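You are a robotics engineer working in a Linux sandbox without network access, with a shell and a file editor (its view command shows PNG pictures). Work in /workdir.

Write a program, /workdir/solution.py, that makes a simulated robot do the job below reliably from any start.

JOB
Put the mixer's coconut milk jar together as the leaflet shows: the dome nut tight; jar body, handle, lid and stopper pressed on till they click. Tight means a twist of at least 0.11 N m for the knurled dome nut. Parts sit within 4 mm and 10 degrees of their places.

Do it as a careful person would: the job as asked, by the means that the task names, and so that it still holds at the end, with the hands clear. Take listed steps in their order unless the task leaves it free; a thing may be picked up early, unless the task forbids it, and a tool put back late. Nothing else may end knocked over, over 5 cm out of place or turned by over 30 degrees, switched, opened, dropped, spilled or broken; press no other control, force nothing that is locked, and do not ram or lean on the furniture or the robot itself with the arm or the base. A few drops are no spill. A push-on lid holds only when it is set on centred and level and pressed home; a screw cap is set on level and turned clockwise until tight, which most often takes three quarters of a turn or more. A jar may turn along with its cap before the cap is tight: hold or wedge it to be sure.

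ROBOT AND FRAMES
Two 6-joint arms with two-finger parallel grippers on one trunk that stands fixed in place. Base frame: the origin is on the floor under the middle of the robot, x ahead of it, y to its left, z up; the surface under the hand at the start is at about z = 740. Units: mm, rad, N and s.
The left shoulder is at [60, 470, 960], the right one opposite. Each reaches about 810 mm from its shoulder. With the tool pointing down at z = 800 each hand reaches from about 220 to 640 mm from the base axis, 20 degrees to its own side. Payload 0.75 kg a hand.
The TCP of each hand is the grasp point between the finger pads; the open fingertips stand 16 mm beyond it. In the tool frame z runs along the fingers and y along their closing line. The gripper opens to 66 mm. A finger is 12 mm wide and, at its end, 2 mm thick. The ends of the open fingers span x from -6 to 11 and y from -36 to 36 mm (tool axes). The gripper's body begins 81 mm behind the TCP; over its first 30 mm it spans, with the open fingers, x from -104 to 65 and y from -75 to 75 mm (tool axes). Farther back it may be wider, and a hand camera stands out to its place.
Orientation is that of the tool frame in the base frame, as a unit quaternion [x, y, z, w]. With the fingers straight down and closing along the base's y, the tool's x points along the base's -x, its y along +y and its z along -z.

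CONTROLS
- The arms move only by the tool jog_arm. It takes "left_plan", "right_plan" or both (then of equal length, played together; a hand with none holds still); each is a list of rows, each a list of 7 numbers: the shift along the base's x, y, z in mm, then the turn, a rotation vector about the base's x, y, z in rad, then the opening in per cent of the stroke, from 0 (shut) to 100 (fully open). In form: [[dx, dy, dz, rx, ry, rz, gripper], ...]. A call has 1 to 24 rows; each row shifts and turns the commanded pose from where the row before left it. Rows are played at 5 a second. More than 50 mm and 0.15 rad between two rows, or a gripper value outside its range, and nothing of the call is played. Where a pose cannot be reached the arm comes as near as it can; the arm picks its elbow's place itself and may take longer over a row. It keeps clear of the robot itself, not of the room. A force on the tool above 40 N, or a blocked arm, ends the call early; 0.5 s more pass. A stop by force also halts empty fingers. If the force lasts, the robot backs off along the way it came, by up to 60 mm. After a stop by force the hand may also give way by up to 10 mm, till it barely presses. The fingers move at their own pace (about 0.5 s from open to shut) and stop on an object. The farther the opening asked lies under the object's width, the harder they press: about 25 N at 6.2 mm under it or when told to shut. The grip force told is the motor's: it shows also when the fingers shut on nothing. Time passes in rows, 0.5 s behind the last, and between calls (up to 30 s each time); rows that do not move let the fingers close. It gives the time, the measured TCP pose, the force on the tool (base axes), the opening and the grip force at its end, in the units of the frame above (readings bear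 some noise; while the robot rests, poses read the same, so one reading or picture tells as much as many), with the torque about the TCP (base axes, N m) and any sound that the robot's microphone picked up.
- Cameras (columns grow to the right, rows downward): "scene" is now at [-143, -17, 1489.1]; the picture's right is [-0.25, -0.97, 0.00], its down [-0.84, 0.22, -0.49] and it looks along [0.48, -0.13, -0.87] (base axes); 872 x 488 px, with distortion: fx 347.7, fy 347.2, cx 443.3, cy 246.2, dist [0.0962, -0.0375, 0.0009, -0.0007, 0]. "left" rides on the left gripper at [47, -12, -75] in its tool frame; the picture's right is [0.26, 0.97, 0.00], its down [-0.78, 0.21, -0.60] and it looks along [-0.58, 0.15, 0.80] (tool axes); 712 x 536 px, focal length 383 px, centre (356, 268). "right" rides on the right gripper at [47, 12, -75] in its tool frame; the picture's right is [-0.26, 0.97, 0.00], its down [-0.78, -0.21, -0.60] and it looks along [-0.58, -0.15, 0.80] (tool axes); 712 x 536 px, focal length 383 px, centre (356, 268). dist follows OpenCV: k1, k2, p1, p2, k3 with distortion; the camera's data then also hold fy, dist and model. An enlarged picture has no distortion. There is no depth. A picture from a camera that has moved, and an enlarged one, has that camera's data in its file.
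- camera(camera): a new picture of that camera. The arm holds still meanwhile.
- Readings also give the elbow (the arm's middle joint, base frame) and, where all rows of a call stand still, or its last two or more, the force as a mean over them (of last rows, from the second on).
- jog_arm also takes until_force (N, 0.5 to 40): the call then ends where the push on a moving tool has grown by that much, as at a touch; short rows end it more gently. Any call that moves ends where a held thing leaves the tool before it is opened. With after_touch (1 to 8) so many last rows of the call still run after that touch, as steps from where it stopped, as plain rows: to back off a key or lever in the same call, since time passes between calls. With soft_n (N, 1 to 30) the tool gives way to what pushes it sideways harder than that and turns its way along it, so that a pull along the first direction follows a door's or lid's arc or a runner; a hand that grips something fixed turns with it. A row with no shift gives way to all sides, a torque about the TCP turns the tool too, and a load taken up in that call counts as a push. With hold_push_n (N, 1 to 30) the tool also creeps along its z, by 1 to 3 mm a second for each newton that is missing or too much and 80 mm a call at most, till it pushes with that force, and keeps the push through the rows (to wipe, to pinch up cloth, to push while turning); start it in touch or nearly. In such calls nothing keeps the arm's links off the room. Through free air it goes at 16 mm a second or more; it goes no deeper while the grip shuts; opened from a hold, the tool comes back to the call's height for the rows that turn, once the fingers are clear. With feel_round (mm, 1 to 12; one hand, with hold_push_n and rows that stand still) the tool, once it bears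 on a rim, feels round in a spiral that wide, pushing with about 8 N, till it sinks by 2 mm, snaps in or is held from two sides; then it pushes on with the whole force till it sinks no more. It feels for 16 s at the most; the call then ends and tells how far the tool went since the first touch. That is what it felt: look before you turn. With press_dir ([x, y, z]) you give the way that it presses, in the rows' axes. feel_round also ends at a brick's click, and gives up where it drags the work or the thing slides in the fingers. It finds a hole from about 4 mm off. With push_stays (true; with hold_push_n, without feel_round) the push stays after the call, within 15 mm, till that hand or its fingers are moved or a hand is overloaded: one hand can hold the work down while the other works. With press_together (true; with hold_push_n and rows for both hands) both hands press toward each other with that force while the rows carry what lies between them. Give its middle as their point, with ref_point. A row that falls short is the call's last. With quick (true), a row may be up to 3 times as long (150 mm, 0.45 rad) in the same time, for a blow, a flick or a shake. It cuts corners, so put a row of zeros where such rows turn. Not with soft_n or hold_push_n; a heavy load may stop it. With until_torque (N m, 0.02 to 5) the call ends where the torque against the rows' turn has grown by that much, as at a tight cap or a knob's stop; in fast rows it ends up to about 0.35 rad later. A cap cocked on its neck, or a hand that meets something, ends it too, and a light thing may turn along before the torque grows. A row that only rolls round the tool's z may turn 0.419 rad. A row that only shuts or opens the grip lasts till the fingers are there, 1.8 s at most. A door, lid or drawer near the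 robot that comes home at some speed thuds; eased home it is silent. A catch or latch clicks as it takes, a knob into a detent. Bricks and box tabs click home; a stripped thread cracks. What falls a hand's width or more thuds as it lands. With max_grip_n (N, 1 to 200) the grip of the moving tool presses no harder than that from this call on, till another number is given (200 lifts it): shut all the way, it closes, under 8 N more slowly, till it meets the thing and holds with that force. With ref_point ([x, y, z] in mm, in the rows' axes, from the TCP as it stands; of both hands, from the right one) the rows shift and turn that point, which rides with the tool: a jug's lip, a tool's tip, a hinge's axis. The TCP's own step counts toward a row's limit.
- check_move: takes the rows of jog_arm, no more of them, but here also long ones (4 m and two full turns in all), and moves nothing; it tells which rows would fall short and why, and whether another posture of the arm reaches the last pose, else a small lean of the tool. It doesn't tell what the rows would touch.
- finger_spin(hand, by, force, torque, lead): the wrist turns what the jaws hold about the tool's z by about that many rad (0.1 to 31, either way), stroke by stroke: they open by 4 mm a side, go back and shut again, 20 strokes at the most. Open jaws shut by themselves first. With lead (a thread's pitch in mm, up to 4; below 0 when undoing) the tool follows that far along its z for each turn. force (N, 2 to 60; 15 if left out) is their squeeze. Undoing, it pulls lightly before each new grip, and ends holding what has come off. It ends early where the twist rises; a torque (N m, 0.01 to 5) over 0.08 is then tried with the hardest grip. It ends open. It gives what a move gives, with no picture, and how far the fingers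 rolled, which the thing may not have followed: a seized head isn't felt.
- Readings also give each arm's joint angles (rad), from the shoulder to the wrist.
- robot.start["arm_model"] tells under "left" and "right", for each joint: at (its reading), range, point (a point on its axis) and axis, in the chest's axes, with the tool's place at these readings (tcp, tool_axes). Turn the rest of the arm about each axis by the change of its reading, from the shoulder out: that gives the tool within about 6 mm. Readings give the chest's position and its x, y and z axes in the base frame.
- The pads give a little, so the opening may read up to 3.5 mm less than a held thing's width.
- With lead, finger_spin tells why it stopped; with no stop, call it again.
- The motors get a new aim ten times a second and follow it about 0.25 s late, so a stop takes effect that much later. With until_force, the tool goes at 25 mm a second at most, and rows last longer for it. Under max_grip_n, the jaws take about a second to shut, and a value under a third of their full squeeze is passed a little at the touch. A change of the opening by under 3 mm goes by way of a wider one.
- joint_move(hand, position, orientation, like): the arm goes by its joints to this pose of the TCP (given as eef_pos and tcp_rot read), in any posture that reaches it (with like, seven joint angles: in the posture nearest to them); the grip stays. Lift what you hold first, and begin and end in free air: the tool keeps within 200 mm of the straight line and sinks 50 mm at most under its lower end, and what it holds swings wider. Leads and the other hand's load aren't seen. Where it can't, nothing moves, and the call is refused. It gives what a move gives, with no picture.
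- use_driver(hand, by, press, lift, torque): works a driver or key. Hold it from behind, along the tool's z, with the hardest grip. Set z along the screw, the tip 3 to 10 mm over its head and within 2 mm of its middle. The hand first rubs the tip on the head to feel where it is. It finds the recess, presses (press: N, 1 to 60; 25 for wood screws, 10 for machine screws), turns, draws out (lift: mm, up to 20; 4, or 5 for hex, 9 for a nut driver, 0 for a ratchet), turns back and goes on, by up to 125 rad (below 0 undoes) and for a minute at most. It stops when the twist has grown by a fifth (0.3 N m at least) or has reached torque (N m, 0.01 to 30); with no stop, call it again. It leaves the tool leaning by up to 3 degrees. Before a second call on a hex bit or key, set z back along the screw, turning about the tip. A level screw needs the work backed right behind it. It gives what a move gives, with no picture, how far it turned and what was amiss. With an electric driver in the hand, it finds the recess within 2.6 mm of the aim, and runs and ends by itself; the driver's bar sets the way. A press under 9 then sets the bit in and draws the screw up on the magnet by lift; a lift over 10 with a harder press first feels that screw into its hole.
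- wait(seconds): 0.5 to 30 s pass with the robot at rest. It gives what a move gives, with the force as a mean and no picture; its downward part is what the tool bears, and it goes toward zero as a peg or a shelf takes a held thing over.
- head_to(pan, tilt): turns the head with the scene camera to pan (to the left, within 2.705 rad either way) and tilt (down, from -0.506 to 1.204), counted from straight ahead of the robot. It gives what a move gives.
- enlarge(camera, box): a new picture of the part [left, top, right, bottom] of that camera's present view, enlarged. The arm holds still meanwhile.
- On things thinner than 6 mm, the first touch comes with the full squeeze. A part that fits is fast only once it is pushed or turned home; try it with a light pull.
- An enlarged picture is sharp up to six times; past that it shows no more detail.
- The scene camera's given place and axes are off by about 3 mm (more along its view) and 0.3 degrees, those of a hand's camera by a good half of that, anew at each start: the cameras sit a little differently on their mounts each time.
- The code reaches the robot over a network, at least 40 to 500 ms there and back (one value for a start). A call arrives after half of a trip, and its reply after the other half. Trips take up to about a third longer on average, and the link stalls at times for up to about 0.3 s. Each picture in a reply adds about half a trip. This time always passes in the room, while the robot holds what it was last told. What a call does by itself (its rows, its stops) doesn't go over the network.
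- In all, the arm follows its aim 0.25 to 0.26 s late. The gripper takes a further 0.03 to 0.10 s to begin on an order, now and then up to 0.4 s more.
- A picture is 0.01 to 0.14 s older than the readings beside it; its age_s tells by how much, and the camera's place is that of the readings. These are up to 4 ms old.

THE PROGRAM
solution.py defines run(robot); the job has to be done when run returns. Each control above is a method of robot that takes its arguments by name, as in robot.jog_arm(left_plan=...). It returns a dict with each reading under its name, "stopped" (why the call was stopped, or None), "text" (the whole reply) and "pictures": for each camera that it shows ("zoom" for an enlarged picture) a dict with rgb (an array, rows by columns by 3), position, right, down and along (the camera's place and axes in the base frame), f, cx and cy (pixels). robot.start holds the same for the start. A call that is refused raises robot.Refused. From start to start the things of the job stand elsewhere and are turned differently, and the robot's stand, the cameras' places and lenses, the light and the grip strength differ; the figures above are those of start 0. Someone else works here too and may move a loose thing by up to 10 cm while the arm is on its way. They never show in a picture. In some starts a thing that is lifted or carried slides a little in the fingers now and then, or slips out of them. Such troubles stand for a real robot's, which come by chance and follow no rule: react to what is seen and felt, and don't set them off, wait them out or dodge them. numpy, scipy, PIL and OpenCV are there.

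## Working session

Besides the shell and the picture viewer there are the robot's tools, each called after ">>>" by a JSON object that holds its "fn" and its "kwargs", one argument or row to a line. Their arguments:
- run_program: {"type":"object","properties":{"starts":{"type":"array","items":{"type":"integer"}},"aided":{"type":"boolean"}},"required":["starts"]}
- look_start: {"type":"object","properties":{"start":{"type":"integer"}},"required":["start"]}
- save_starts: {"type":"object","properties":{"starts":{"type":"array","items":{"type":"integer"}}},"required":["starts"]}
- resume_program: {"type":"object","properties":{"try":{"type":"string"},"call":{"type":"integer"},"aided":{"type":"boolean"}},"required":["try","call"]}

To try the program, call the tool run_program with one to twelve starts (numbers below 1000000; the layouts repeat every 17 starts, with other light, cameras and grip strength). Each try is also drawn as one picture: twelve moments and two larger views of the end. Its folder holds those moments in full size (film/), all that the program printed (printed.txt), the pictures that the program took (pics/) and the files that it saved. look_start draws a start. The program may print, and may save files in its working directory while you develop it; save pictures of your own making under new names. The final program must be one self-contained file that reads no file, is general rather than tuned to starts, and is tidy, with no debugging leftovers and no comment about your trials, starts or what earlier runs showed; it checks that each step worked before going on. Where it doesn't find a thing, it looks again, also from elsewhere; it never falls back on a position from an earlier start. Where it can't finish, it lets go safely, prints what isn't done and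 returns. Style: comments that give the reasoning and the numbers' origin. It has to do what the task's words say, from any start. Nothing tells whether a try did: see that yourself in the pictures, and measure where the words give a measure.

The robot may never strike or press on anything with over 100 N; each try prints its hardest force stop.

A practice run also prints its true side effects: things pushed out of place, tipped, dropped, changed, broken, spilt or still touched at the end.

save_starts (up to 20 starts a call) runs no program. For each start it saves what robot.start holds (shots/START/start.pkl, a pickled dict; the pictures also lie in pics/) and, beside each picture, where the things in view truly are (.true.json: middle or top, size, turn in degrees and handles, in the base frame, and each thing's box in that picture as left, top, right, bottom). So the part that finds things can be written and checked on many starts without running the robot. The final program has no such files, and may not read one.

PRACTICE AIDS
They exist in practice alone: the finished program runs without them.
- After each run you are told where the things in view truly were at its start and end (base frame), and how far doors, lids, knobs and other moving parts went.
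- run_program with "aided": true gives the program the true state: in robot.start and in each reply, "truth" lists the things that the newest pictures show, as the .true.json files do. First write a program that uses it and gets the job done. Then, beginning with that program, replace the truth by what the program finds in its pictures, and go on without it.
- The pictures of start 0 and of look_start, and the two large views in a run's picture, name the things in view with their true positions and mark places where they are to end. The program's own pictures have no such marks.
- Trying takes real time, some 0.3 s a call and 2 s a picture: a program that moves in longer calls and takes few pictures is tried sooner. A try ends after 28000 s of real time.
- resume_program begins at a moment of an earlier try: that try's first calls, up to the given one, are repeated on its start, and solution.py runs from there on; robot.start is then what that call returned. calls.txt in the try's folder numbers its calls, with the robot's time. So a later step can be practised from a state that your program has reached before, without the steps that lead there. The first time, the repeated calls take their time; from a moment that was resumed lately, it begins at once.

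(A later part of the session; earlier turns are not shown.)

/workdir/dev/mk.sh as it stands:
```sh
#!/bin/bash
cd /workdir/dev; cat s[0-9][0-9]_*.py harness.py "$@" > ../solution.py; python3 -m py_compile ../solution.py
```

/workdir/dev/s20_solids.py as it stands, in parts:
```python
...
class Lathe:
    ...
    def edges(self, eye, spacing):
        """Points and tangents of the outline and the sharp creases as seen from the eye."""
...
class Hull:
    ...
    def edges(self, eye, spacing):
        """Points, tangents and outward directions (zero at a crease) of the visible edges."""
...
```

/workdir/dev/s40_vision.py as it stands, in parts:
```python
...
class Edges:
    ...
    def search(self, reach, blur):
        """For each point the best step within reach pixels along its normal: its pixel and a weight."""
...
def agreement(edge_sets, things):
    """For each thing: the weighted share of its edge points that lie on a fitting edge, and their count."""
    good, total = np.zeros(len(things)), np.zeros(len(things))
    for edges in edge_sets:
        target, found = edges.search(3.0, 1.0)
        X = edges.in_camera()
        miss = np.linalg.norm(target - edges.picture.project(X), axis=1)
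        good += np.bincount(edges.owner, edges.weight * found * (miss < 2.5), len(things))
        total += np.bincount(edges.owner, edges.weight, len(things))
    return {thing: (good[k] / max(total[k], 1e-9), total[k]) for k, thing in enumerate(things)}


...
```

```bash
cd /workdir/dev && cat s45_scene.py s50_arm.py s55_link.py
```

```text
# ---------------------------------------------------------------------------
# The scene: what lies where. A thing is searched for in two stages: its
# surface is laid over the picture's colours at many poses, and the best few of
# those are fitted to the edges, which decide.
# ---------------------------------------------------------------------------
class Colours:
    """For each material and pixel of a picture: how much the pixel speaks for (+1) or against (-1) it."""

    def __init__(self, picture):
        self.picture, self.shrink = picture, max(1, round(picture.f / 700))
        features = cv2.resize(picture.features, None, fx=1 / self.shrink, fy=1 / self.shrink, interpolation=cv2.INTER_AREA)
        features = cv2.GaussianBlur(features, (0, 0), 0.8)
        # The table's green sets the white balance; nothing else is short of both red and blue.
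        greenish = (features[..., 1] < -0.07) & (features[..., 2] < 0.02) & (features[..., 1] + features[..., 2] < -0.22)
        features = features - (np.median(features[greenish], axis=0) if greenish.sum() > 100 else [1.9, -0.2, -0.13])
        self.like = np.array([np.exp(-0.5 * np.sum(((features - c) / s) ** 2, axis=2)) for c, s in zip(COLOURS, COLOUR_SPREADS)])
        green = cv2.morphologyEx((self.like[GREEN] > 0.3).astype(np.uint8), cv2.MORPH_OPEN, np.ones((7, 7)))
        self.table = np.zeros_like(green)
        if green.any():
            cv2.fillConvexPoly(self.table, cv2.convexHull(cv2.findNonZero(green)), 1)
        self.board, self.explained = np.zeros_like(green), np.zeros_like(green)

    def pixels(self, points):
        """Row and column of each point, and whether it falls in the picture."""
        pixels = np.round((self.picture.pixel_of(points) + 0.5) / self.shrink - 0.5).astype(np.int32)
        kept = np.clip(pixels, 0, np.array(self.table.shape[::-1]) - 1)
        return kept[..., 1], kept[..., 0], np.all(kept == pixels, axis=-1)

    def explain(self, thing):
        """A thing has been found: its pixels are no evidence for another."""
        for solid in thing.solids:
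            points = apply(thing.world(), solid.surface(4 if solid.radius < 100 else 8)[0])
            if apply(inv(self.picture.camera.pose), points)[:, 2].min() < 30:
                continue
            rows, columns, _ = self.pixels(points)
            if thing.name == "gasket":
                cv2.polylines(self.explained, list(np.c_[columns, rows][:, None].repeat(2, axis=1)), False, 1, 3)
            else:
                cv2.fillConvexPoly(self.board if solid.material == WOOD else self.explained,
                                   cv2.convexHull(np.c_[columns, rows]), 1)

    def weigh(self):
        ground = np.where(self.board > 0, self.like[WOOD], self.like[GREEN])
        gains = (self.like - ground - 0.03) / (self.like + ground + 0.03)
        # Steel may mirror the ground, and other things lie on the boards.
        gains[STEEL] = np.maximum(gains[STEEL], np.where(ground < 0.05, 0.3, -0.15) - self.like[[BLUE, RED]].sum(axis=0))
        gains[WOOD] = np.maximum(gains[WOOD], 0.3 - 3 * ground).clip(-1)
        self.gains = np.where((self.explained > 0) | (self.table == 0), -0.05, gains).astype(np.float32)


class Scene:
    def __init__(self):
        self.parts = {name: Part(name) for name in SHAPES}
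        self.boards = [self.parts["large board"], self.parts["small board"]]

    def __getitem__(self, name):
        return self.parts[name]

    def known(self):
        return [part for part in self.parts.values() if part.pose is not None]

    def group(self, part):
        """A part and those that have been put on it."""
        return [part] + [other for other in self.parts.values() if other.rides_with is part]

    def ground(self, points, margin=0.0):
        """The height of the table, or of a board (grown by margin), under each point."""
        level = np.full(np.shape(points)[:-1], TABLE_Z)
        for board in self.boards:
            if board.pose is not None:
                local = np.abs(apply(inv(board.pose), points)[..., :2])
                level[np.all(local < board.points[:, :2].max(axis=0) + margin, axis=-1)] = TABLE_Z + BOARD_TOP
        return level

    def rest(self, part, eye):
        """One view tells a thing's distance poorly: slide it along the line of sight till it touches the ground."""
        sight = unit(part.centre() - eye)
        slides = np.arange(-40, 40, 0.25)
        cloud = part.cloud()
        low = cloud[cloud[:, 2] < cloud[:, 2].min() + BOARD_TOP + 1]
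        slid = low[::len(low) // 300 + 1] + slides[:, None, None] * sight
        gap = (slid[..., 2] - self.ground(slid, -2)).min(axis=1)
        part.pose = shifted(part.pose, sight * slides[np.argmax(gap < 0.1) if gap.min() < 0.1 else -1])

    def proposals(self, part, colours, up):
        """The poses, best first, at which a thing resting this way up covers pixels of its own colours."""
        picture, eye, gains = colours.picture, colours.picture.camera.pose[:3, 3], colours.gains
        group = self.group(part)
        frames = [np.eye(4)] + [rider.pose for rider in group[1:]]
        points = np.vstack([apply(T, p.points) for T, p in zip(frames, group)])
        normals = np.vstack([p.normals @ T[:3, :3].T for T, p in zip(frames, group)])
        materials = np.concatenate([p.materials for p in group])
        areas = np.linalg.norm(normals, axis=1)
        picks = np.random.default_rng(0).choice(len(points), 360, p=areas / areas.sum())
        stride = float(np.clip(part.radius / 9, 3, 16))
        spots = np.stack(np.meshgrid(np.arange(180, 800, stride), np.arange(-800, 560, stride), TABLE_Z), axis=-1).reshape(-1, 3)
        spots[:, 2] = TABLE_Z if part.name in FURNITURE else self.ground(spots)
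        # Only spots near some pixels of the thing's main colour are worth trying.
        signs = cv2.morphologyEx((gains[np.bincount(materials, areas).argmax()] > 0.4).astype(np.uint8), cv2.MORPH_OPEN, np.ones((3, 3)))
        off_sign = cv2.distanceTransform(1 - signs, cv2.DIST_L2, 3) * colours.shrink / picture.f
        R = turn_between(up, EZ)
        spots[:, 2] += R[2] @ part.middle - (points @ R[2]).min()
        rows, columns, inside = colours.pixels(spots)
        spots = spots[(inside | (part.name == "leaflet")) & (
            off_sign[rows, columns] * np.linalg.norm(spots - eye, axis=1) < part.radius * (0.9 if part.name == "gasket" else 0.4))]
        period, found = max(p.period for p in group) if abs(up[2]) == 1 else 2 * np.pi, []
        for yaw in np.arange(0, max(period, 1e-3) * (len(spots) > 0), (6 if part.name in FURNITURE else 15) * DEG):
            R = rot(EZ * yaw) @ turn_between(up, EZ)
            facing = unit(eye - spots) @ (unit(normals[picks]) @ R.T).T
            seen = np.flatnonzero(facing.max(axis=0) > 0.1)
            weights = np.maximum(facing[:, seen[:160]], 0) * len(seen) / len(seen[:160]) / len(picks)
            rows, columns, inside = colours.pixels(spots[:, None] + (points[picks[seen[:160]]] - part.middle) @ R.T)
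            merits = np.sum(weights * inside * gains[materials[picks[seen[:160]]], rows, columns], axis=1)
            for _ in range(4):
                best = merits.argmax()
                found.append((merits[best], pose(spots[best] - R @ part.middle, R)))
                merits[np.linalg.norm(spots - spots[best], axis=1) < 0.5 * part.radius] = -1
        chosen = []
        for merit, T in sorted(found, key=lambda pair: -pair[0]):
            if merit > 0 and len(chosen) < 6 and not any(self._alike(part, T, other) for _, other in chosen):
                chosen.append((merit, T))
        return chosen

    @staticmethod
    def _alike(part, A, B):
        turn = norm(step_between(A, B)[3:]) if part.period else angle_between(A[:3, 2], B[:3, 2])
        return norm(apply(A, part.middle) - apply(B, part.middle)) < 0.5 * part.radius and turn < 35 * DEG

    def refine(self, part, picture, others, reach):
        """Fit a thing that is within about reach mm of its pose; tells the share of its edges that agree."""
        eye, group = picture.camera.pose[:3, 3], self.group(part)
        scale = picture.f / norm(part.centre() - eye)
        level = part.name in FURNITURE
        shift, _ = best_shift(picture, group, others, 1.5 * reach * scale)
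        part.pose = shifted(part.pose, picture.point_at(picture.pixel_of(part.centre()) + shift, part.centre()[2]) - part.centre())
        for widths in ((0.7 * reach, 0.5 * reach), (0.4 * reach, 0.25 * reach, 2 / scale)):
            sight = unit(part.centre() - eye)
            prior = spread((reach, reach, 0.01 if level else reach), (0.01, 0.01, 10) if level else (7, 7, 20))
            if not level:
                prior[:3, :3] -= (reach ** 2 - 2.0 ** 2) * np.outer(sight, sight)
            shares, _ = fit([picture], group, others, {part: (part.pose, prior)}, np.maximum(np.array(widths) * scale, 2.5))
            if not level:
                self.rest(part, eye)
        good, count = np.sum([(share * count, count) for share, count in shares.values()], axis=0)
        return good / (count + 3)

    @staticmethod
    def find_turn(part, picture, others):
        """Lugs and socket are small beside the round rest: try all turns, judged by their edges alone."""
        marks, rest = (Thing(part.name, [solid for solid in part.solids if isinstance(solid, kind)], part.pose)
                       for kind in (Hull, Lathe))
        results = []
        for yaw in np.arange(0, part.period, 3 * DEG):
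            marks.pose = part.pose @ pose(R=rot(EZ * yaw))
            share, count = agreement([Edges(picture, [marks], others + [rest], 4.0)], [marks])[marks]
            results.append(((share - 0.4) * count, marks.pose))
        merit, part.pose = max(results, key=lambda pair: pair[0])
        return merit

    def search(self, part, colours, others):
        """Find a thing anywhere in the picture. Its pose is None if it is not to be seen."""
        colours.weigh()
        lists = [self.proposals(part, colours, up) for up in part.ups]
        top, results = max([merit for found in lists for merit, _ in found], default=1), []
        for found in lists:
            for merit, part.pose in found[:6 if found is lists[0] else 2]:
                if merit > 0.45 * top:
                    share = self.refine(part, colours.picture, others, np.clip(part.radius / 6, 4, 16))
                    results.append((merit, share, part.pose))
        self.results = results
        _, share, T = max(results, key=lambda r: r[1] + 0.3 * r[0] / top, default=(0, 0, None))
        part.pose = T if share > 0.35 else None
        return share


# ---------------------------------------------------------------------------
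# An arm: where its hand truly is, and how to get it somewhere despite friction.
# ---------------------------------------------------------------------------
STROKE = 66.0
# The middle of the fingertips, in the tool frame.
PAD = np.array([3.0, 0.0, 16.7])
# Each joint is a spring (N mm/rad) between its command and its link. Gravity
# pulls it past the command, by so many rad for each mm of the hand's lever, and
# it only starts once the command leads by its lost motion, which grows with
# that lever, too. All were fitted to moves between random postures.
STIFFNESS = np.array([43, 265, 227, 10.4, 37, 10.4]) * 1e3
SAG = np.array([0, 40, 28, 90, 70, 0]) * 1e-6
LOST_MOTION, LOST_MOTION_PER_MM = np.array([4, 2, 9, 2.5, 2, 5.5]) * 1e-3, np.array([0, 25, 0, 0, 0, 0]) * 1e-6
# The hand camera's nominal place and axes in the tool frame, from the robot's description.
MOUNTS = {name: pose((47.2, 12.5 * s, -75), Rotation.from_matrix(
    [[-0.2563 * s, -0.7758, -0.5765], [0.9666, -0.206 * s, -0.1526 * s], [0, -0.5964, 0.8027]]).as_matrix())
    for name, s in SIDE.items()}


class Arm:
    # The reading's error has a lasting part, as if each joint were misread, and
    # a passing part that belongs to one posture. Pictures tell about both.
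    LASTING = np.diag(np.array([0.015, 0.015, 0.015, 0.045, 0.045, 0.045]) ** 2)
    PASSING = spread(2.0, 0.6)

    def __init__(self, link, name):
        self.link, self.name, self.side = link, name, SIDE[name]
        self.camera, self.mount = Thing(name + " camera", []), MOUNTS[name]
        self.fingers = [Thing("finger", FINGERS[side], rides_with=self.camera) for side in (1, -1)]
        self.error = np.zeros(12)
        self.error_spread = block_diag(self.LASTING, self.PASSING)
        self.command, self.bias = None, np.zeros(6)
        self.opening, self.held, self.q = STROKE, None, None

    def take_readings(self, reply):
        q = np.array(reply[self.name + "_joint angles"])[[0, 1, 3, 4, 5, 6]]
        # The position is told more finely than the joint angles are.
        q[:3] += np.linalg.lstsq(jacobian(self.side, q)[:3, :3],
                                 reply[self.name + "_eef_pos"] - forward(self.side, q)[:3, 3], rcond=0.02)[0]
        if self.q is not None:
            kept = np.exp(-np.abs(q - self.q).sum() / 3)
            fade = np.diag(np.r_[np.ones(6), np.full(6, kept)])
            self.error = fade @ self.error
            self.error_spread = fade @ self.error_spread @ fade + block_diag(np.zeros((6, 6)), (1 - kept ** 2) * self.PASSING)
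        self.q, self.width = q, reply[self.name + "_grip_width"]
        self.force, self.torque = np.array(reply[self.name + "_contact_force"]), np.array(reply[self.name + "_wrist_torque"])
        self.update()

    def update(self):
        self.tool = moved(forward(self.side, self.q + self.error[:6]), self.error[6:])
        self.camera.pose = self.tool @ self.mount
        for side, finger_ in zip((1, -1), self.fingers):
            finger_.pose = inv(self.mount) @ pose(EY * side * self.width / 2)

    def calibrate(self, data):
        """The camera sits a little off its nominal place: the open finger blades in a picture tell by how much."""
        camera = Thing("mount", [], self.mount)
        blades = [Thing("blade", FINGERS[side][:1], pose(EY * side * self.width / 2)) for side in (1, -1)]
        fit([Picture(data, camera)], blades, blades, {camera: (self.mount, spread(1.5, 0.12))}, (20, 12, 7, 4, 3))
        self.mount = camera.pose
        self.update()

    def camera_prior(self):
        H = self._sensitivity()
        return self.camera.pose, H @ self.error_spread @ H.T + spread(0.2, 0.1)

    def _sensitivity(self):
        return lever(self.tool[:3, :3] @ self.mount[:3, 3]) @ np.c_[jacobian(self.side, self.q), np.eye(6)]

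    def learn(self, prior, covariance):
        """Take over the camera pose that a fit from this prior has left, as a Kalman filter would."""
        gain = self.error_spread @ self._sensitivity().T @ np.linalg.inv(prior[1])
        seen = self.camera.pose
        self.error = self.error + gain @ step_between(prior[0], seen)
        self.error_spread = self.error_spread - gain @ (prior[1] - covariance) @ gain.T
        self.error[6:] = step_between(forward(self.side, self.q + self.error[:6]), seen @ inv(self.mount))
        self.update()

    def joints_for(self, tool):
        q = inverse(self.side, moved(tool, -self.error[6:]))
        return None if q is None else q - self.error[:6]

    def command_for(self, q, way=0.0, push=(0, 0, 0)):
        """The pose to command so that the joints stand at q, on the verge of turning this way, and push so."""
        T, axes, points = chain(self.side, q)
        levers = np.sum(np.cross(T[:3, 3] - 110 * T[:3, 2] - points, -EZ) * axes, axis=1)
        strain = np.sum(np.cross(apply(T, PAD) - points, push) * axes, axis=1) / STIFFNESS
        lead = np.clip(way + strain / 0.002, -1, 1) * (LOST_MOTION + LOST_MOTION_PER_MM * np.abs(levers))
        return forward(self.side, q - SAG * levers + self.bias + lead + strain)

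    def anchor(self):
        """Rows only shift the commanded pose, which cannot be read. A joint move sets it to a known one."""
        self.bias = np.zeros(6)
        command = self.command_for(self.q)
        self.link.call("joint_move", hand=self.name, position=command[:3, 3].tolist(), like=np.insert(self.q, 2, 0).tolist(),
                       orientation=Rotation.from_matrix(command[:3, :3]).as_quat().tolist())
        self.command = command

    def play(self, commands, **options):
        """Lead the commanded pose through these, a row for each or more where the robot's limits ask for it."""
        rows, before = [], self.command
        for command in commands:
            step = step_between(before, command)
            rolling = norm(command[:3, 2] - before[:3, 2]) + norm(step[:3]) < 1e-6
            count = int(max(norm(step[:3]) / 49, norm(step[3:]) / (0.41 if rolling else 0.148))) + 1
            rows += [step / count] * count
            before = command
        for first in range(0, len(rows), 24):
            plan = [row.tolist() + [100 * self.opening / STROKE] for row in rows[first:first + 24]]
            reply = self.link.call("jog_arm", **{self.name + "_plan": plan}, **options)
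            along = [self.command]
            for row in rows[first:first + 24]:
                along += [moved(along[-1], row * share) for share in np.linspace(0.1, 1, 10)]
            if reply["stopped"]:
                # The command now lies as far along its way as the tool got.
                here = self.command_for(self.q)
                self.command = min(along, key=lambda T: norm(step_between(here, T) * [1, 1, 1, 200, 200, 200]))
                return False
            self.command = along[-1]
        return True

    def follow(self, path, free=True, push=(0, 0, 0), **options):
        """Go through these joint angles. Joints that have nowhere to go are held amid their lost motion.

        Half of what a move through free air misses by is made up in the next.
        """
        q, way, commands = self.q, np.zeros(6), []
        for goal in path:
            q, way = goal, np.clip(way + (goal - q) / 0.002, -1, 1)
            commands.append(self.command_for(goal, way, push))
        done = self.play(commands, **options)
        if done and free:
            self.bias += 0.5 * np.clip(q - self.q, -0.015, 0.015) * (np.abs(way) > 0.7)
        return done

    def line(self, goal, pace=40.0, **options):
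        """Go straight to a pose, by at most pace mm a row."""
        step = step_between(self.tool, goal)
        count = int(max(norm(step[:3]) / pace, norm(step[3:]) / 0.12)) + 1
        return self.follow([self.joints_for(moved(self.tool, step * (k + 1) / count)) for k in range(count)], **options)

    def nudge(self, point, shift, turn=0.0):
        """Move a point that rides with the tool sideways by a millimetre or two, and roll the tool.

        The wrist joints alone do it: they have hardly any lost motion.
        """
        J = jacobian(self.side, self.q + self.error[:6], point)
        step = np.linalg.solve(J[[0, 1, 5], 3:], np.r_[shift[:2], turn])
        return self.follow([self.q + np.r_[0, 0, 0, step]])

    def press(self, force, start=0.0):
        """Bear straight down on what the hand touches, by 2 N more each row."""
        forces = np.linspace(start, force, int(abs(force - start) / 2) + 2)[1:]
        return self.play([self.command_for(self.q, push=-EZ * f) for f in forces])

    def roll(self, to, pace=0.4, force=0.0, **options):
        """Turn the last joint alone, to this angle, while bearing down."""
        angles = np.linspace(self.q[5], to, int(abs(to - self.q[5]) / pace) + 2)
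        return self.follow([np.r_[self.q[:5], angle] for angle in angles], free=False, push=-EZ * force, **options)

    def grip(self, opening, **options):
        self.opening = opening
        return self.play([self.command_for(self.q)], **options)

    def swing(self, start, end):
        """Joint angles from start to end, one set for each row. All joints turn evenly, so none meets a limit."""
        along = [forward(self.side, start + (end - start) * share) for share in np.linspace(0, 1, 9)]
        steps = np.array([step_between(a, b) for a, b in zip(along, along[1:])])
        count = int(8 * max(np.linalg.norm(steps[:, :3], axis=1).max() / 42, np.linalg.norm(steps[:, 3:], axis=1).max() / 0.135)) + 1
        return [start + (end - start) * (k + 1) / count for k in range(count)]


class Link:
    """The robot: passes calls on, keeps both arms' readings fresh and fetches pictures."""

    def __init__(self, robot):
        self.robot = robot
        self.arms = [Arm(self, name) for name in SIDE]
        for arm in self.arms:
            arm.take_readings(robot.start)
            arm.calibrate(robot.start["pictures"][arm.name])
        self.lenses = {arm.name: self._lens(robot.start["pictures"][arm.name]) for arm in self.arms}
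        self.head = Thing("scene camera", [])
        self.reply = robot.start
        for arm in self.arms:
            arm.anchor()

    @staticmethod
    def _lens(data):
        return {"f": data["f"], "centre": np.array([data["cx"], data["cy"]]), "dist": data.get("dist", (0, 0)),
                "size": np.array(data["rgb"].shape[1::-1])}

    def call(self, control, **arguments):
        reply = getattr(self.robot, control)(**arguments)
        if "left_eef_pos" in reply:
            self.reply = reply
            for arm in self.arms:
                arm.take_readings(reply)
        return reply

    def turn_head(self, pan, tilt):
        self.call("head_to", pan=pan, tilt=tilt)
        data = self.call("camera", camera="scene")["pictures"]["scene"]
        self.lenses["scene"], self.head.pose = self._lens(data), camera_pose(data)

    def _pixels(self, name, camera, points):
        lens, X = self.lenses[name], apply(inv(camera.pose), points)
        flat = X[:, :2] / np.maximum(X[:, 2:], 10)
        r2 = np.minimum(np.sum(flat ** 2, axis=1, keepdims=True), 1.5)
        pixels = lens["f"] * flat * (1 + lens["dist"][0] * r2 + lens["dist"][1] * r2 ** 2) + lens["centre"]
        return np.clip(pixels, 0, lens["size"])

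    def _enlarged(self, name, middle, zoom):
        size = self.lenses[name]["size"]
        half = size / (2 * np.clip(zoom, 1, 6))
        middle = np.clip(middle, half, size - half)
        corners = [int(round(v)) for v in np.r_[middle - half, middle + half]]
        return self.call("enlarge", camera=name, box=corners)["pictures"]["zoom"]

    def picture(self, arm):
        return Picture(self.call("camera", camera=arm.name)["pictures"][arm.name], arm.camera)

    def close_up(self, arm, points):
        """An enlarged picture that just shows the points: from an arm's camera, or else from the head."""
        name, camera = ("scene", self.head) if arm is None else (arm.name, arm.camera)
        pixels = self._pixels(name, camera, points)
        low, high = pixels.min(axis=0), pixels.max(axis=0)
        return Picture(self._enlarged(name, (low + high) / 2, (self.lenses[name]["size"] / (high - low + 1)).min()), camera)

    def mosaic(self, points, grid):
        """One large picture of the points from the head, pieced together from a grid of enlarged ones."""
        pixels = self._pixels("scene", self.head, points)
        low, cell = pixels.min(axis=0), np.ptp(pixels, axis=0) / grid
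        zoom = (self.lenses["scene"]["size"] / (1.08 * cell)).min()
        tiles = [self._enlarged("scene", low + cell * (np.array(index) + 0.5), zoom) for index in np.ndindex(*grid)]
        return Picture(stitched(tiles), self.head)


def stitched(tiles):
    """Enlarged pictures share one viewpoint and have no distortion, so they differ by scale and shift only."""
    f = min(tile["f"] for tile in tiles)
    corners = [(np.array([(0, 0), tile["rgb"].shape[1::-1]]) - [tile["cx"], tile["cy"]]) * f / tile["f"] for tile in tiles]
    centre = -np.min(corners, axis=(0, 1))
    width, height = (np.max(corners, axis=(0, 1)) + centre).astype(int)
    rgb = np.zeros((height, width, 3), np.uint8)
    for tile, (corner, _) in zip(tiles, corners):
        scale = f / tile["f"]
        warp = np.c_[np.eye(2) * scale, corner + centre + 0.5 * (scale - 1)]
        layer = cv2.warpAffine(tile["rgb"], warp, (width, height), flags=cv2.INTER_CUBIC, borderMode=cv2.BORDER_REPLICATE)
        covered = cv2.warpAffine(np.ones(tile["rgb"].shape[:2], np.uint8), warp, (width, height), flags=cv2.INTER_NEAREST)
        rgb[covered > 0] = layer[covered > 0]
    return {"rgb": rgb, "f": f, "cx": centre[0], "cy": centre[1]}
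```

```bash
cd /workdir/dev && cat harness.py dbg.py x0.py e12.py e9.py lg.py off.py d1.py
```

```text
# ======================= development harness =======================
import pickle, time, os, traceback, sys, json, glob
np.set_printoptions(precision=2,suppress=True,linewidth=200)
exec(open('/workdir/dev/dbg.py').read())
class Log:
    def __init__(s,robot,base=0):
        s.r=robot; s.start=robot.start; s.Refused=robot.Refused; s.log=[('start',{},s.strip(robot.start))]; s.base=base
    def strip(s,d):
        d=dict(d); d['pictures']={c:{k:v for k,v in p.items() if k!='rgb'} for c,p in d.get('pictures',{}).items()}; return d
    def __getattr__(s,n):
        def f(**k):
            r=getattr(s.r,n)(**k); s.log.append((n,k,s.strip(r))); s.last=r
            return r
        return f
    def count(s): return s.base+len(s.log)-1
    def save(s): pickle.dump(s.log,open('log.pkl','wb'))
def ori(yaw=0,lean=0,side=0):
    return rot(EZ*yaw*DEG)@rot(-EY*lean*DEG)@rot(EX*side*DEG)@np.diag([-1.,1,-1])
class _P(pickle.Pickler):
    def persistent_id(s,o):
        if isinstance(o,Log): return 'robot'
        if isinstance(o,type) and globals().get(o.__name__) is o: return 'class:'+o.__name__
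        if isinstance(o,(Lathe,Hull)): return _solid_ids.get(id(o))
class _U(pickle.Unpickler):
    def persistent_load(s,i):
        if i=='robot': return RB
        if i.startswith('class:'): return globals()[i[6:]]
        _,n,k=i.split(':'); return (SHAPES[n] if n in SHAPES else FINGERS[int(n)])[int(k)]
_solid_ids={id(o):'solid:%s:%d'%(n,k) for D in (SHAPES,FINGERS) for n,l in D.items() for k,o in enumerate(l)}
def checkpoint(name,state):
    state[0].reply=None; _P(open('cp_%s.pkl'%name,'wb')).dump((RB.count(),state)); print('[cp %s call %d]'%(name,RB.count()))
def restore(run_,name):
    n,state=_U(open('/workdir/runs/%s/cp_%s.pkl'%(run_,name),'rb')).load(); RB.base=n
    for a in state[0].arms: a.take_readings(RB.start)
    return state
def run(robot):
    global RB
    RB=Log(robot)
    try: main(RB)
    finally: RB.save()
import json,glob,pickle,os
def load_pic(path,camera=None):
    d=json.load(open(path[:-4]+'.json')); d['rgb']=cv2.imread(path)[:,:,::-1].copy()
    if camera is None: camera=Thing('cam',[],camera_pose(d))
    return Picture(d,camera)
def draw(pic,things,scene,scale=1,crop=None,spacing=5):
    e=Edges(pic,things,scene,spacing); im=pic.rgb[:,:,::-1].copy()
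    px=pic.project(e.in_camera()) if len(e.local) else np.zeros((0,2))
    if crop is not None:
        x0,y0,x1,y1=[int(v) for v in crop]; x0=max(x0,0);y0=max(y0,0); im=im[y0:y1,x0:x1]; px=px-[x0,y0]
    im=cv2.resize(im,None,fx=scale,fy=scale,interpolation=cv2.INTER_CUBIC)
    for p,c,a in zip(px,e.crease,e.any_step):
        q=((p+0.5)*scale-0.5)*16
        cv2.circle(im,(int(q[0]),int(q[1])),14,(0,255,255) if c else ((255,0,255) if a else (0,0,255)),-1,cv2.LINE_AA,4)
    return im
def tile(ims,cols,path,scale=1):
    ims=[cv2.resize(i,None,fx=scale,fy=scale,interpolation=cv2.INTER_AREA) for i in ims]
    h=max(i.shape[0] for i in ims);w=max(i.shape[1] for i in ims);rows=(len(ims)+cols-1)//cols
    M=np.zeros((h*rows,w*cols,3),np.uint8)
    for k,i in enumerate(ims): M[k//cols*h:k//cols*h+i.shape[0],k%cols*w:k%cols*w+i.shape[1]]=i
    cv2.imwrite(path,M)
np.set_printoptions(precision=2,suppress=True,linewidth=200)
def plot(panels,cols,path,w=800,h=170):
    "panels: list of lists of 1-d series"
    ims=[]; col=[(0,0,0),(0,0,255),(255,0,0),(0,150,0)]
    for S in panels:
        im=np.full((h,w,3),255,np.uint8); lo=min(np.min(s) for s in S); hi=max(np.max(s) for s in S)+1e-9
        st=10**np.floor(np.log10((hi-lo)/1.5))
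        for g in np.arange(np.ceil(lo/st)*st,hi,st):
            y=int(h-6-(g-lo)/(hi-lo)*(h-12)); cv2.line(im,(0,y),(w,y),(210,210,210)); cv2.putText(im,'%g'%g,(0,y),0,.3,(90,90,90))
        for s,c in zip(S,col):
            P=np.c_[np.linspace(25,w-5,len(s)),h-6-(np.array(s)-lo)/(hi-lo)*(h-12)].astype(np.int32)
            cv2.polylines(im,[P],False,c,1,cv2.LINE_AA)
            for p in P: cv2.circle(im,tuple(map(int,p)),2,c,-1)
        cv2.rectangle(im,(0,0),(w-1,h-1),(0,0,0)); ims.append(im)
    tile(ims,cols,path)
# experimental primitives
TIP=16.7
NSHOT=[0]
def survey(L,sc):
    for a in L.arms:
        a.follow(a.swing(a.q,a.joints_for(pose([250,-490*a.side-30,1060],ori(0)))))
    L.turn_head(-0.13,0.85)
    p=L.mosaic(np.array([(x,y,z) for x in(200,730) for y in(-700,460) for z in (740,860)]),(3,2))
    C=Colours(p)
    for n in ['leaflet','large board','small board','foot','lid','gasket','sleeve','body','handle','stopper','nut']:
        part=sc[n]; sh=sc.search(part,C,sc.known())
        if part.pose is None: print(n,'none'); continue
        if n in('foot','body'): print(n,'turn',sc.find_turn(part,p,[o for o in sc.known() if o is not part]),yaw_of(part.pose)/DEG)
        C.explain(part)
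        if n=='small board':
            for m,at in PEGS.items(): sc[m].pose=part.pose@pose([*at,19]); C.explain(sc[m])
    for part in sc.known():
        part.spread=spread(3,4)
        if angle_between(part.pose[:3,2],EZ)<4*DEG:
            part.pose=pose(part.pose[:3,3],rot(EZ*yaw_of(part.pose)))
            part.pose[2,3]=sc.ground(part.pose[:3,3])+7*(part.name in PEGS) if part.name not in FURNITURE else 740
            part.spread=spread((3,3,.1),(.05,.05,2 if part.name in FURNITURE else 6))
    cv2.imwrite('mosaic.png',draw(p,sc.known(),sc.known()))
def look(L,sc,arm,zoom=None,tag='',show=True,watch=(),loud=False):
    pics=[L.picture(arm)]
    if zoom is not None: pics.append(L.close_up(arm,zoom))
    cam=arm.camera; prior=arm.camera_prior(); before=arm.tool
    things=[p for p in sc.known() if p.carriers()[-1] is cam or isinstance(p.carriers()[-1],Part)]
    allt=sc.known()+arm.fingers
    fixed=[p for p in things if cam not in p.carriers()]
    reach=pics[0].f*2.2*np.sqrt(np.diag(prior[1])[3:].max()+np.diag(prior[1])[:3].max()/200**2)
    if reach>14:
        sh,m=best_shift(pics[0],fixed,allt,min(reach,60))
        cam.pose=cam.pose@pose(R=rot(np.array([sh[1],-sh[0],0])/pics[0].f))
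    seen=Edges(pics[0],things,allt); things=[t for k,t in enumerate(things) if (seen.owner==k).sum()>3]
    priors={cam:prior}
    for t in things:
        for c in t.carriers():
            if isinstance(c,Part): priors[c]=(c.pose,c.spread)
    shares,covs=fit(pics[:1],things,allt,priors,(30,20,12,7,4,3) if reach>14 else (14,8,4,3))
    if zoom is not None: shares,covs=fit(pics,things,allt,priors,(8,5,3))
    arm.learn(prior,covs[cam])
    if show:
        NSHOT[0]+=1; cv2.imwrite('look%02d%s.png'%(NSHOT[0],tag),np.hstack([draw(p,things+arm.fingers,allt) for p in pics]))
    if loud or zoom is not None: print('look',NSHOT[0],tag,'dtool',step_between(before,arm.tool)*[1,1,1,57.3,57.3,57.3],' '.join('%s %.2f/%d %s'%(t.name,*shares[t],step_between(priors[t][0],t.pose)*[1,1,1,57.3,57.3,57.3]) for t in things if t.name in watch))
    return shares
def travel(arm,goal):
    q=arm.joints_for(goal); arm.follow(arm.swing(arm.q,q))
def err(arm,goal): return step_between(arm.tool,goal)*[1,1,1,57.3,57.3,57.3]
def settle(arm,goal,point=None,tol=.5,n=4):
    "goal: tool pose; point in tool frame"
    point=np.array([3,0,14.]) if point is None else point
    for k in range(n):
        p=apply(arm.tool,point); e=apply(goal,point)-p; turn=step_between(arm.tool,goal)[5]
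        if norm(e[:2])<tol and abs(turn)<1.5*DEG: break
        if norm(e[:2])>3.5: arm.line(goal)
        else: arm.nudge(p,e,turn)
    e=apply(goal,point)-apply(arm.tool,point); print('  settle',k,e,err(arm,goal)[3:])
def rep(arm,r,tag=''):
    r=arm.link.reply
    t=r['text']; snd=[l.split('; the commanded')[0] for l in t.split('\n') if not any(l.startswith(k) for k in ('left_','right_','clock','chest','head','left joints allow','right joints allow'))]
    print(tag,'#%d'%RB.count(),'tool',arm.tool[:3,3],'F',arm.force,'T',arm.torque,'w %.1f g %.1f'%(arm.width,r[arm.name+'_gripper_force']),'t%.1f'%r['clock'],snd)
def grip_pose(at,azimuth,lean=0,depth=TIP,x=3):
    "tool pose in part frame: the pad's point at tool z=depth lies at `at`; tool x along -heading(azimuth)"
    R=ori(azimuth/DEG,lean/DEG); return pose(np.array(at)-R@np.array([x,0,depth]),R)
def pick(L,sc,arm,part,G,width,zoomed=True,up=40):
    arm.opening=min(width+22,66)
    goal=lambda h: shifted(part.world()@G,EZ*h)
    travel(arm,goal(90)); look(L,sc,arm,tag='_far',watch=[part.name])
    arm.line(goal(25)); look(L,sc,arm,tag='_near',watch=[part.name])
    settle(arm,goal(25),tol=1)
    arm.line(goal(0),pace=12); look(L,sc,arm,tag='_at',watch=[part.name]); print('  at',err(arm,goal(0)))
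    if abs(err(arm,goal(0))[2])>1.5: arm.line(goal(0))
    settle(arm,goal(0),tol=.7)
    rep(arm,arm.grip(0),'shut')
    part.ride_with(arm.camera); part.spread=spread(1.5,3); arm.held=part
    rep(arm,arm.line(shifted(arm.tool,EZ*up),pace=15),'lift')
    look(L,sc,arm,part.cloud() if zoomed else None,tag='_held',watch=[part.name])
    print('  in hand',step_between(inv(G),inv(arm.tool)@part.world())*[1,1,1,57.3,57.3,57.3])
def tool_for(arm,T):
    return T@inv(arm.held.world())@arm.tool

def rel(sc,part): 
    T=inv(sc['foot'].world())@part.world(); print('  rel',T[:3,3],'tilt',T[:2,2]*57.3,'yaw %.1f'%(wrap(yaw_of(T),min(part.period,np.pi/2) or 1e-6)/DEG))
def seat(sc,part,h,near):
    "goal pose at height h over the foot's base, turned as near as may be to `near`"
    F=sc['foot'].world(); d=yaw_of(near)-yaw_of(F)
    if part.period: d=np.round(d/(np.pi/2))*np.pi/2
    return F@pose([0,0,h],rot(EZ*d))
def bring(L,sc,arm,part,h,high=120,tol=.6):
    T=lambda z: seat(sc,part,z,part.world())
    if 740+high-part.world()[2,3]>5: arm.line(shifted(arm.tool,EZ*(740+high-part.world()[2,3])))
    travel(arm,tool_for(arm,T(high))); look(L,sc,arm,tag='_over',watch=['foot',part.name])
    arm.line(tool_for(arm,T(h)),pace=12);look(L,sc,arm,tag='_close',watch=['foot',part.name])
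    pt=apply(inv(arm.tool),part.world()[:3,3])
    settle(arm,tool_for(arm,T(h)),pt,tol=tol)
def release(L,sc,arm,part,w,h,up=70):
    part.pose=seat(sc,part,h,part.world()); part.rides_with=None; part.ride_with(sc['foot']); arm.held=None; part.spread=spread(1,2)
    arm.follow([arm.q],free=False); rep(arm,arm.grip(w),'open')
    arm.line(shifted(arm.tool,EZ*up)); look(L,sc,arm,part.cloud(),tag='_after',watch=['foot',part.name]); rel(sc,part)

def truth(*names):
    t=RB.last.get('truth'); t=t['things'] if isinstance(t,dict) else t
    if t: print('  TRUE',' | '.join('%s %s y%s t%s'%(x['name'][-8:],x['centre'],x['yaw'],x['tilt']) for x in t if any(n in x['name'] for n in names) and 'board' not in x['name']))

def height(sc,part): return (inv(sc['foot'].world())@part.world())[2,3]
def lower(L,sc,arm,part,h,pace=3,see=True):
    rep(arm,arm.line(tool_for(arm,seat(sc,part,h,part.world())),pace=pace,free=False),'down%d'%h)
    if see: look(L,sc,arm,tag='_d',watch=['foot',part.name])
    rel(sc,part); truth(part.name,'foot'); return height(sc,part)
def thread_on(L,sc,arm,part,h):
    for k in range(4):
        if lower(L,sc,arm,part,69)<75.5: break
        arm.line(tool_for(arm,seat(sc,part,90,part.world()))); arm.line(tool_for(arm,seat(sc,part,84,part.world()))); settle(arm,tool_for(arm,seat(sc,part,84,part.world())),apply(inv(arm.tool),part.world()[:3,3]),tol=.7)
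    if h<66: lower(L,sc,arm,part,h-1,pace=5)
def main(rb):
    L=Link(rb); sc=Scene(); survey(L,sc); checkpoint('survey',(L,sc))
    arm=L.arms[0]; foot=sc['foot']
    for n,az,w,h in (('bush',None,25,33.5),('four-armed beater',135,24,42.6),('spacer',None,19,50.8),('two-armed beater',180,19,59)):
        part=sc[n]; print('=====',n)
        pick(L,sc,arm,part,grip_pose([0,0,0.5],45*DEG-yaw_of(part.pose) if az is None else az*DEG),w); bring(L,sc,arm,part,84,tol=.7)
        thread_on(L,sc,arm,part,h); release(L,sc,arm,part,w+14,h,up=110)
    checkpoint('two',(L,sc))
def main(rb):
    L,sc=restore('014_start17','two'); arm=L.arms[0]; foot=sc['foot']; part=sc['nut']
    arm.line(shifted(arm.tool,EZ*40)); look(L,sc,arm,loud=True,watch=['foot'])
    pick(L,sc,arm,part,grip_pose([0,0,2],150*DEG-yaw_of(part.pose),x=0.5),24.4); truth('nut'); bring(L,sc,arm,part,88)
    for h in (82,76,72,69):
        rep(arm,arm.line(tool_for(arm,seat(sc,part,h,part.world())),pace=3),'down'); look(L,sc,arm,tag='_d',watch=['foot',part.name]); rel(sc,part); truth('nut','foot')
    for k in range(8):
        q=arm.q[5]; r=roll(arm,2.8-arm.q[5],until_torque=.2); rep(arm,r,'roll %.2f'%(arm.q[5]-q)); L.picture(arm); truth('nut','foot')
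        if r['stopped']: break
        arm.opening=38; arm.grip(38); roll(arm,-2.8-arm.q[5])
        if arm.held: part.pose=seat(sc,part,72,part.world()); part.rides_with=None; part.ride_with(foot); arm.held=None; part.spread=spread((.3,.3,1),.5)
        look(L,sc,arm,tag='_o',watch=['foot',part.name]); 
        R=turn_between(arm.tool[:3,2],-EZ)@arm.tool[:3,:3]; goal=pose(apply(part.world(),[0,0,3.5])-R@[0.5,0,TIP],R); e=err(arm,goal); print('  regrip',e,'nut',part.pose[:3,3],'yaw',yaw_of(foot.pose)/DEG)
        if abs(e[2])>2.5: arm.line(goal)
        settle(arm,goal,tol=1.2,n=2); arm.grip(0)
    look(L,sc,arm,part.cloud(),tag='_end',watch=['foot',part.name]); print(arm.q)
exec(open('/workdir/dev/off.py').read())
L=pickle.load(open(f'/workdir/runs/{sys.argv[1]}/log.pkl','rb')); h=sys.argv[2]; a,b=map(int,sys.argv[3:5]); base=int(sys.argv[5]) if len(sys.argv)>5 else 0
pq=None
for i,(n,k,r) in enumerate(L):
    if h+'_eef_pos' not in r: continue
    q=np.array(r[h+'_joint angles'])[[0,1,3,4,5,6]]; p=np.array(r[h+'_eef_pos'])
    if a<=i+base<=b and pq is not None:
        rows=np.array(k.get(h+'_plan',[[0]*7])); s=rows[:,:6].sum(0)
        J=jacobian(SIDE[h],q)
        print(i+base,n[:3],len(rows),'cmd',s[:3].round(1),'dq cmd',(np.linalg.solve(J,s)*1000).round(),'got',((q-pq)*1000).round(),'dp',(p-pp).round(1),'F',r[h+'_contact_force'],'t',r['clock'],{x:y for x,y in k.items() if 'plan' not in x and x!='press_dir' and x!='box'})
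    pq=q; pp=p
print(q)
# offline loader
import sys
for f in ['s10_geom','s20_solids','s30_kin','s40_vision','s42_parts','s45_scene','s50_arm','s55_link','dbg']: exec(open(f'/workdir/dev/{f}.py').read())
NAMES={'jar foot':'foot','jar body':'body','filter sleeve':'sleeve','milk jar lid':'lid','white stopper':'stopper','red gasket':'gasket','knurled dome nut':'nut','jar handle':'handle','beater parts board':'small board','jar parts board':'large board','black seal bush':'bush','brass spacer':'spacer','four-armed beater':'four-armed beater','two-armed beater':'two-armed beater','jar leaflet':'leaflet'}
def truth_of(s):
    T={}
    for c in ['left','right','scene']:
        for t in json.load(open(f'/workdir/shots/{s%17}/pics/000_{c}.true.json'))['things']:
            if t['name'] in NAMES: T[NAMES[t['name']]]=t
    return T
def mosaic_of(s,cam=None):
    d=glob.glob(f'/workdir/runs/0[01]*_start{s}/mosaic.png')[0]; m=pickle.load(open(d[:-3]+'pkl','rb')); m['rgb']=cv2.imread(d)[:,:,::-1].copy()
    cam=cam or Thing('cam',[]); cam.pose=m['pose']; return Picture(m,cam)
exec(open('/workdir/dev/off.py').read())
import time
ims=[]
for s in map(int,sys.argv[1:]):
    p=mosaic_of(s); T=truth_of(s); sc=Scene(); C=Colours(p); out=[]; t00=time.time()
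    for n in ['leaflet','large board','small board','foot','lid','gasket','sleeve','body','handle','stopper','nut']:
        t0=time.time(); part=sc[n]; sh=sc.search(part,C,sc.known())
        if part.pose is None: out.append('%s NONE %s'%(n,[(round(float(m),3),round(float(a),2)) for m,a,_ in sc.results])); continue
        C.explain(part)
        if n=='small board':
            for m,at in PEGS.items(): sc[m].pose=part.pose@pose([*at,19]); C.explain(sc[m])
        if n in T:
            e=part.centre()-T[n]['centre']; tilt=angle_between(part.pose[:3,2],EZ)/DEG; dy=wrap(yaw_of(part.pose)-T[n]['yaw']*DEG,part.period or 1e-6)/DEG
            bad=(norm(e)>11 or abs(tilt-T[n]['tilt'])>6 or (abs(dy)>6 and n!='handle') or sh<.5) and n!='leaflet'
            if bad or len(sys.argv)<3: out.append('%s %.2f e%s tilt %.0f/%d dyaw %.0f t%.1f %s'%(n,sh,e.round(),tilt,T[n]['tilt'],dy,time.time()-t0,[(round(float(m),3),round(float(a),2)) for m,a,_ in sc.results]))
    print(s,'%.0fs'%(time.time()-t00),'\n   '.join(out),flush=True)
    cv2.imwrite(f'/workdir/pics/det{s}.png',draw(p,sc.known(),sc.known()))
```

```bash
cd /workdir/dev && python3 - <<'E'
s=open('s40_vision.py').read()
s=s.replace("""    for edges in edge_sets:
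        target, found = edges.search(3.0, 1.0)""","""    for edges in (e for e in edge_sets if len(e.local)):
        target, found = edges.search(3.0, 1.0)""")
open('s40_vision.py','w').write(s)
E
./mk.sh x0.py e12.py
```

```text
(no output)
```

>>> {"fn": "run_program", "kwargs": {
  "starts": [17],
  "aided": true
}}

```text
start 17: the program ran to its end; ended at 169 s after 127 calls; force stops 0; side effects: none; picture: runs/022_start17/film.png
truly, at the start (base frame, mm): jar foot middle [456.0, -72.0, 779.0], turned -103.0 degrees; black seal bush middle [328.0, -251.0, 763.0], turned -86.0 degrees; four-armed beater middle [337.0, -380.0, 763.0], turned -86.0 degrees; brass spacer middle [393.0, -246.0, 763.0], turned -86.0 degrees; two-armed beater middle [417.0, -375.0, 763.0], turned -86.0 degrees; red gasket middle [503.0, -368.0, 756.0], turned -108.0 degrees; filter sleeve middle [534.0, 298.0, 801.0], turned 103.0 degrees; knurled dome nut middle [282.0, -247.0, 762.0], turned -24.0 degrees; jar body middle [520.0, 152.0, 804.0], turned -97.0 degrees; jar handle middle [355.0, -30.0, 755.0], turned -164.0 degrees; milk jar lid middle [392.0, 292.0, 767.0], turned -97.0 degrees; white stopper middle [473.0, -250.0, 768.0], turned -171.0 degrees; beater parts board middle [433.0, -319.0, 753.0], turned -86.0 degrees; jar parts board middle [458.0, 216.0, 788.0], turned -97.0 degrees
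truly, at the end (base frame, mm): jar foot middle [454.0, -74.0, 779.0], turned -103.0 degrees; black seal bush middle [454.0, -73.0, 778.0], turned -87.0 degrees; four-armed beater middle [454.0, -74.0, 787.0], turned -101.0 degrees; brass spacer middle [455.0, -74.0, 795.0], turned -87.0 degrees; two-armed beater middle [454.0, -74.0, 803.0], turned -105.0 degrees; red gasket middle [501.0, -368.0, 756.0], turned -108.0 degrees; filter sleeve middle [534.0, 298.0, 801.0], turned 103.0 degrees; knurled dome nut middle [280.0, -247.0, 762.0], turned -24.0 degrees; jar body middle [520.0, 152.0, 804.0], turned -97.0 degrees; jar handle middle [355.0, -30.0, 755.0], turned -164.0 degrees; milk jar lid middle [392.0, 292.0, 767.0], turned -97.0 degrees; white stopper middle [472.0, -251.0, 768.0], turned -171.0 degrees; beater parts board middle [431.0, -319.0, 753.0], turned -86.0 degrees; jar parts board middle [458.0, 216.0, 788.0], turned -97.0 degrees; jar leaflet middle [782.0, -4.0, 873.0], turned -101.0 degrees
0.02 -0.08 -0.03] w 17.7 g 29.3 t117.8 []
look 22 _held dtool [ 0.04 -0.13  0.4  -0.04  0.05  0.02] spacer 0.57/310 [-0.65 -0.01 -0.08 -1.06 -0.35 -0.31]
  in hand [ 0.57 -0.13  0.05  0.67 -1.    0.07]
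  settle 1 [0.55 0.08 3.26] [-0.04 -0.51  0.05]
down69 #90 tool [452.17 -66.5  825.09] F [2.5 0.7 2.2] T [-0.01  0.07  0.08] w 17.7 g 28.9 t127.8 []
  rel [-1.02 -0.88 67.63] tilt [ 0.14 -0.01] yaw 0.0
  TRUE jar foot [454.0, -74.0, 779.0] y-103.0 t0 | s spacer [453.0, -76.0, 813.0] y-85.0 t1
down49 #92 tool [452.52 -65.52 806.59] F [1.5 1.3 4.1] T [-0.01  0.09  0.04] w 17.7 g 29.0 t130.1 []
  rel [-0.03 -0.89 48.82] tilt [0.   0.17] yaw -0.0
  TRUE jar foot [454.0, -74.0, 779.0] y-103.0 t0 | s spacer [454.0, -75.0, 795.0] y-86.0 t1
open #95 tool [453.18 -65.84 807.77] F [ 2.6  2.2 -0.2] T [0.01 0.09 0.02] w 32.9 g 0.1 t132.9 []
look 27 _after dtool [-0.2  -0.63  0.43 -0.   -0.35 -0.14] foot 0.77/270 [ 0.65  0.5  -0.   -0.    0.    0.1 ] spacer 0.88/137 [-0.27 -0.65 -0.11  0.01  0.   -0.05]
  rel [-0.27 -0.65 50.69] tilt [ 0.   -0.01] yaw -0.0
===== two-armed beater
  settle 2 [-0.85  0.25  3.94] [-0.22  0.45 -0.08]
  at [ 0.78 -0.17  0.16  0.09 -0.32 -0.33]
  settle 3 [ 0.34 -0.01  0.75] [ 0.25 -0.22 -0.05]
shut #110 tool [ 412.12 -366.78  775.74] F [-1.5 -0.6 -0.4] T [0.04 0.05 0.02] w 17.5 g 28.5 t149.6 []
lift #111 tool [ 415.68 -365.62  815.04] F [-0.5 -0.3 -4.3] T [ 0.02 -0.05 -0.04] w 17.5 g 29.3 t151.1 []
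look 31 _held dtool [ 0.38  0.03  0.34  0.09 -0.17  0.04] two-armed beater 0.71/218 [-0.38  1.08  0.14  0.18  2.39 -0.25]
  in hand [-0.75 -0.1  -0.98 -1.73 -0.55 -1.58]
  settle 0 [0.2  0.43 0.09] [ 0.18 -0.24 -0.94]
down69 #119 tool [448.45 -65.85 825.73] F [0.2 0.1 1.9] T [0.   0.08 0.05] w 17.5 g 29.2 t161.1 []
  rel [-0.19  0.37 69.47] tilt [-0.5  -0.22] yaw -0.1
  TRUE jar foot [454.0, -74.0, 779.0] y-103.0 t0 | d beater [452.0, -75.0, 815.0] y-104.0 t2
down58 #121 tool [449.8  -65.33 815.36] F [-8.  -7.5  0.8] T [-0.07  0.11  0.03] w 17.5 g 28.7 t163.5 []
  rel [ 0.48 -0.85 59.13] tilt [-0.55 -0.04] yaw -0.2
  TRUE jar foot [454.0, -74.0, 779.0] y-103.0 t0 | d beater [454.0, -75.0, 804.0] y-105.0 t2
open #124 tool [450.33 -64.38 815.47] F [ 0.4  0.6 -1.4] T [-0.05  0.08  0.08] w 32.5 g 0.2 t166.8 []
look 36 _after dtool [ 0.22 -0.3  -1.72  0.11 -0.06 -0.17] foot 0.77/302 [ 0.94  1.23  0.02  0.   -0.    0.48] two-armed beater 0.67/110 [ 0.04  0.1  -0.03  0.08  0.02 -0.51]
  rel [ 0.04  0.1  58.97] tilt [ 0.02 -0.08] yaw -0.5
[cp two call 127]
```

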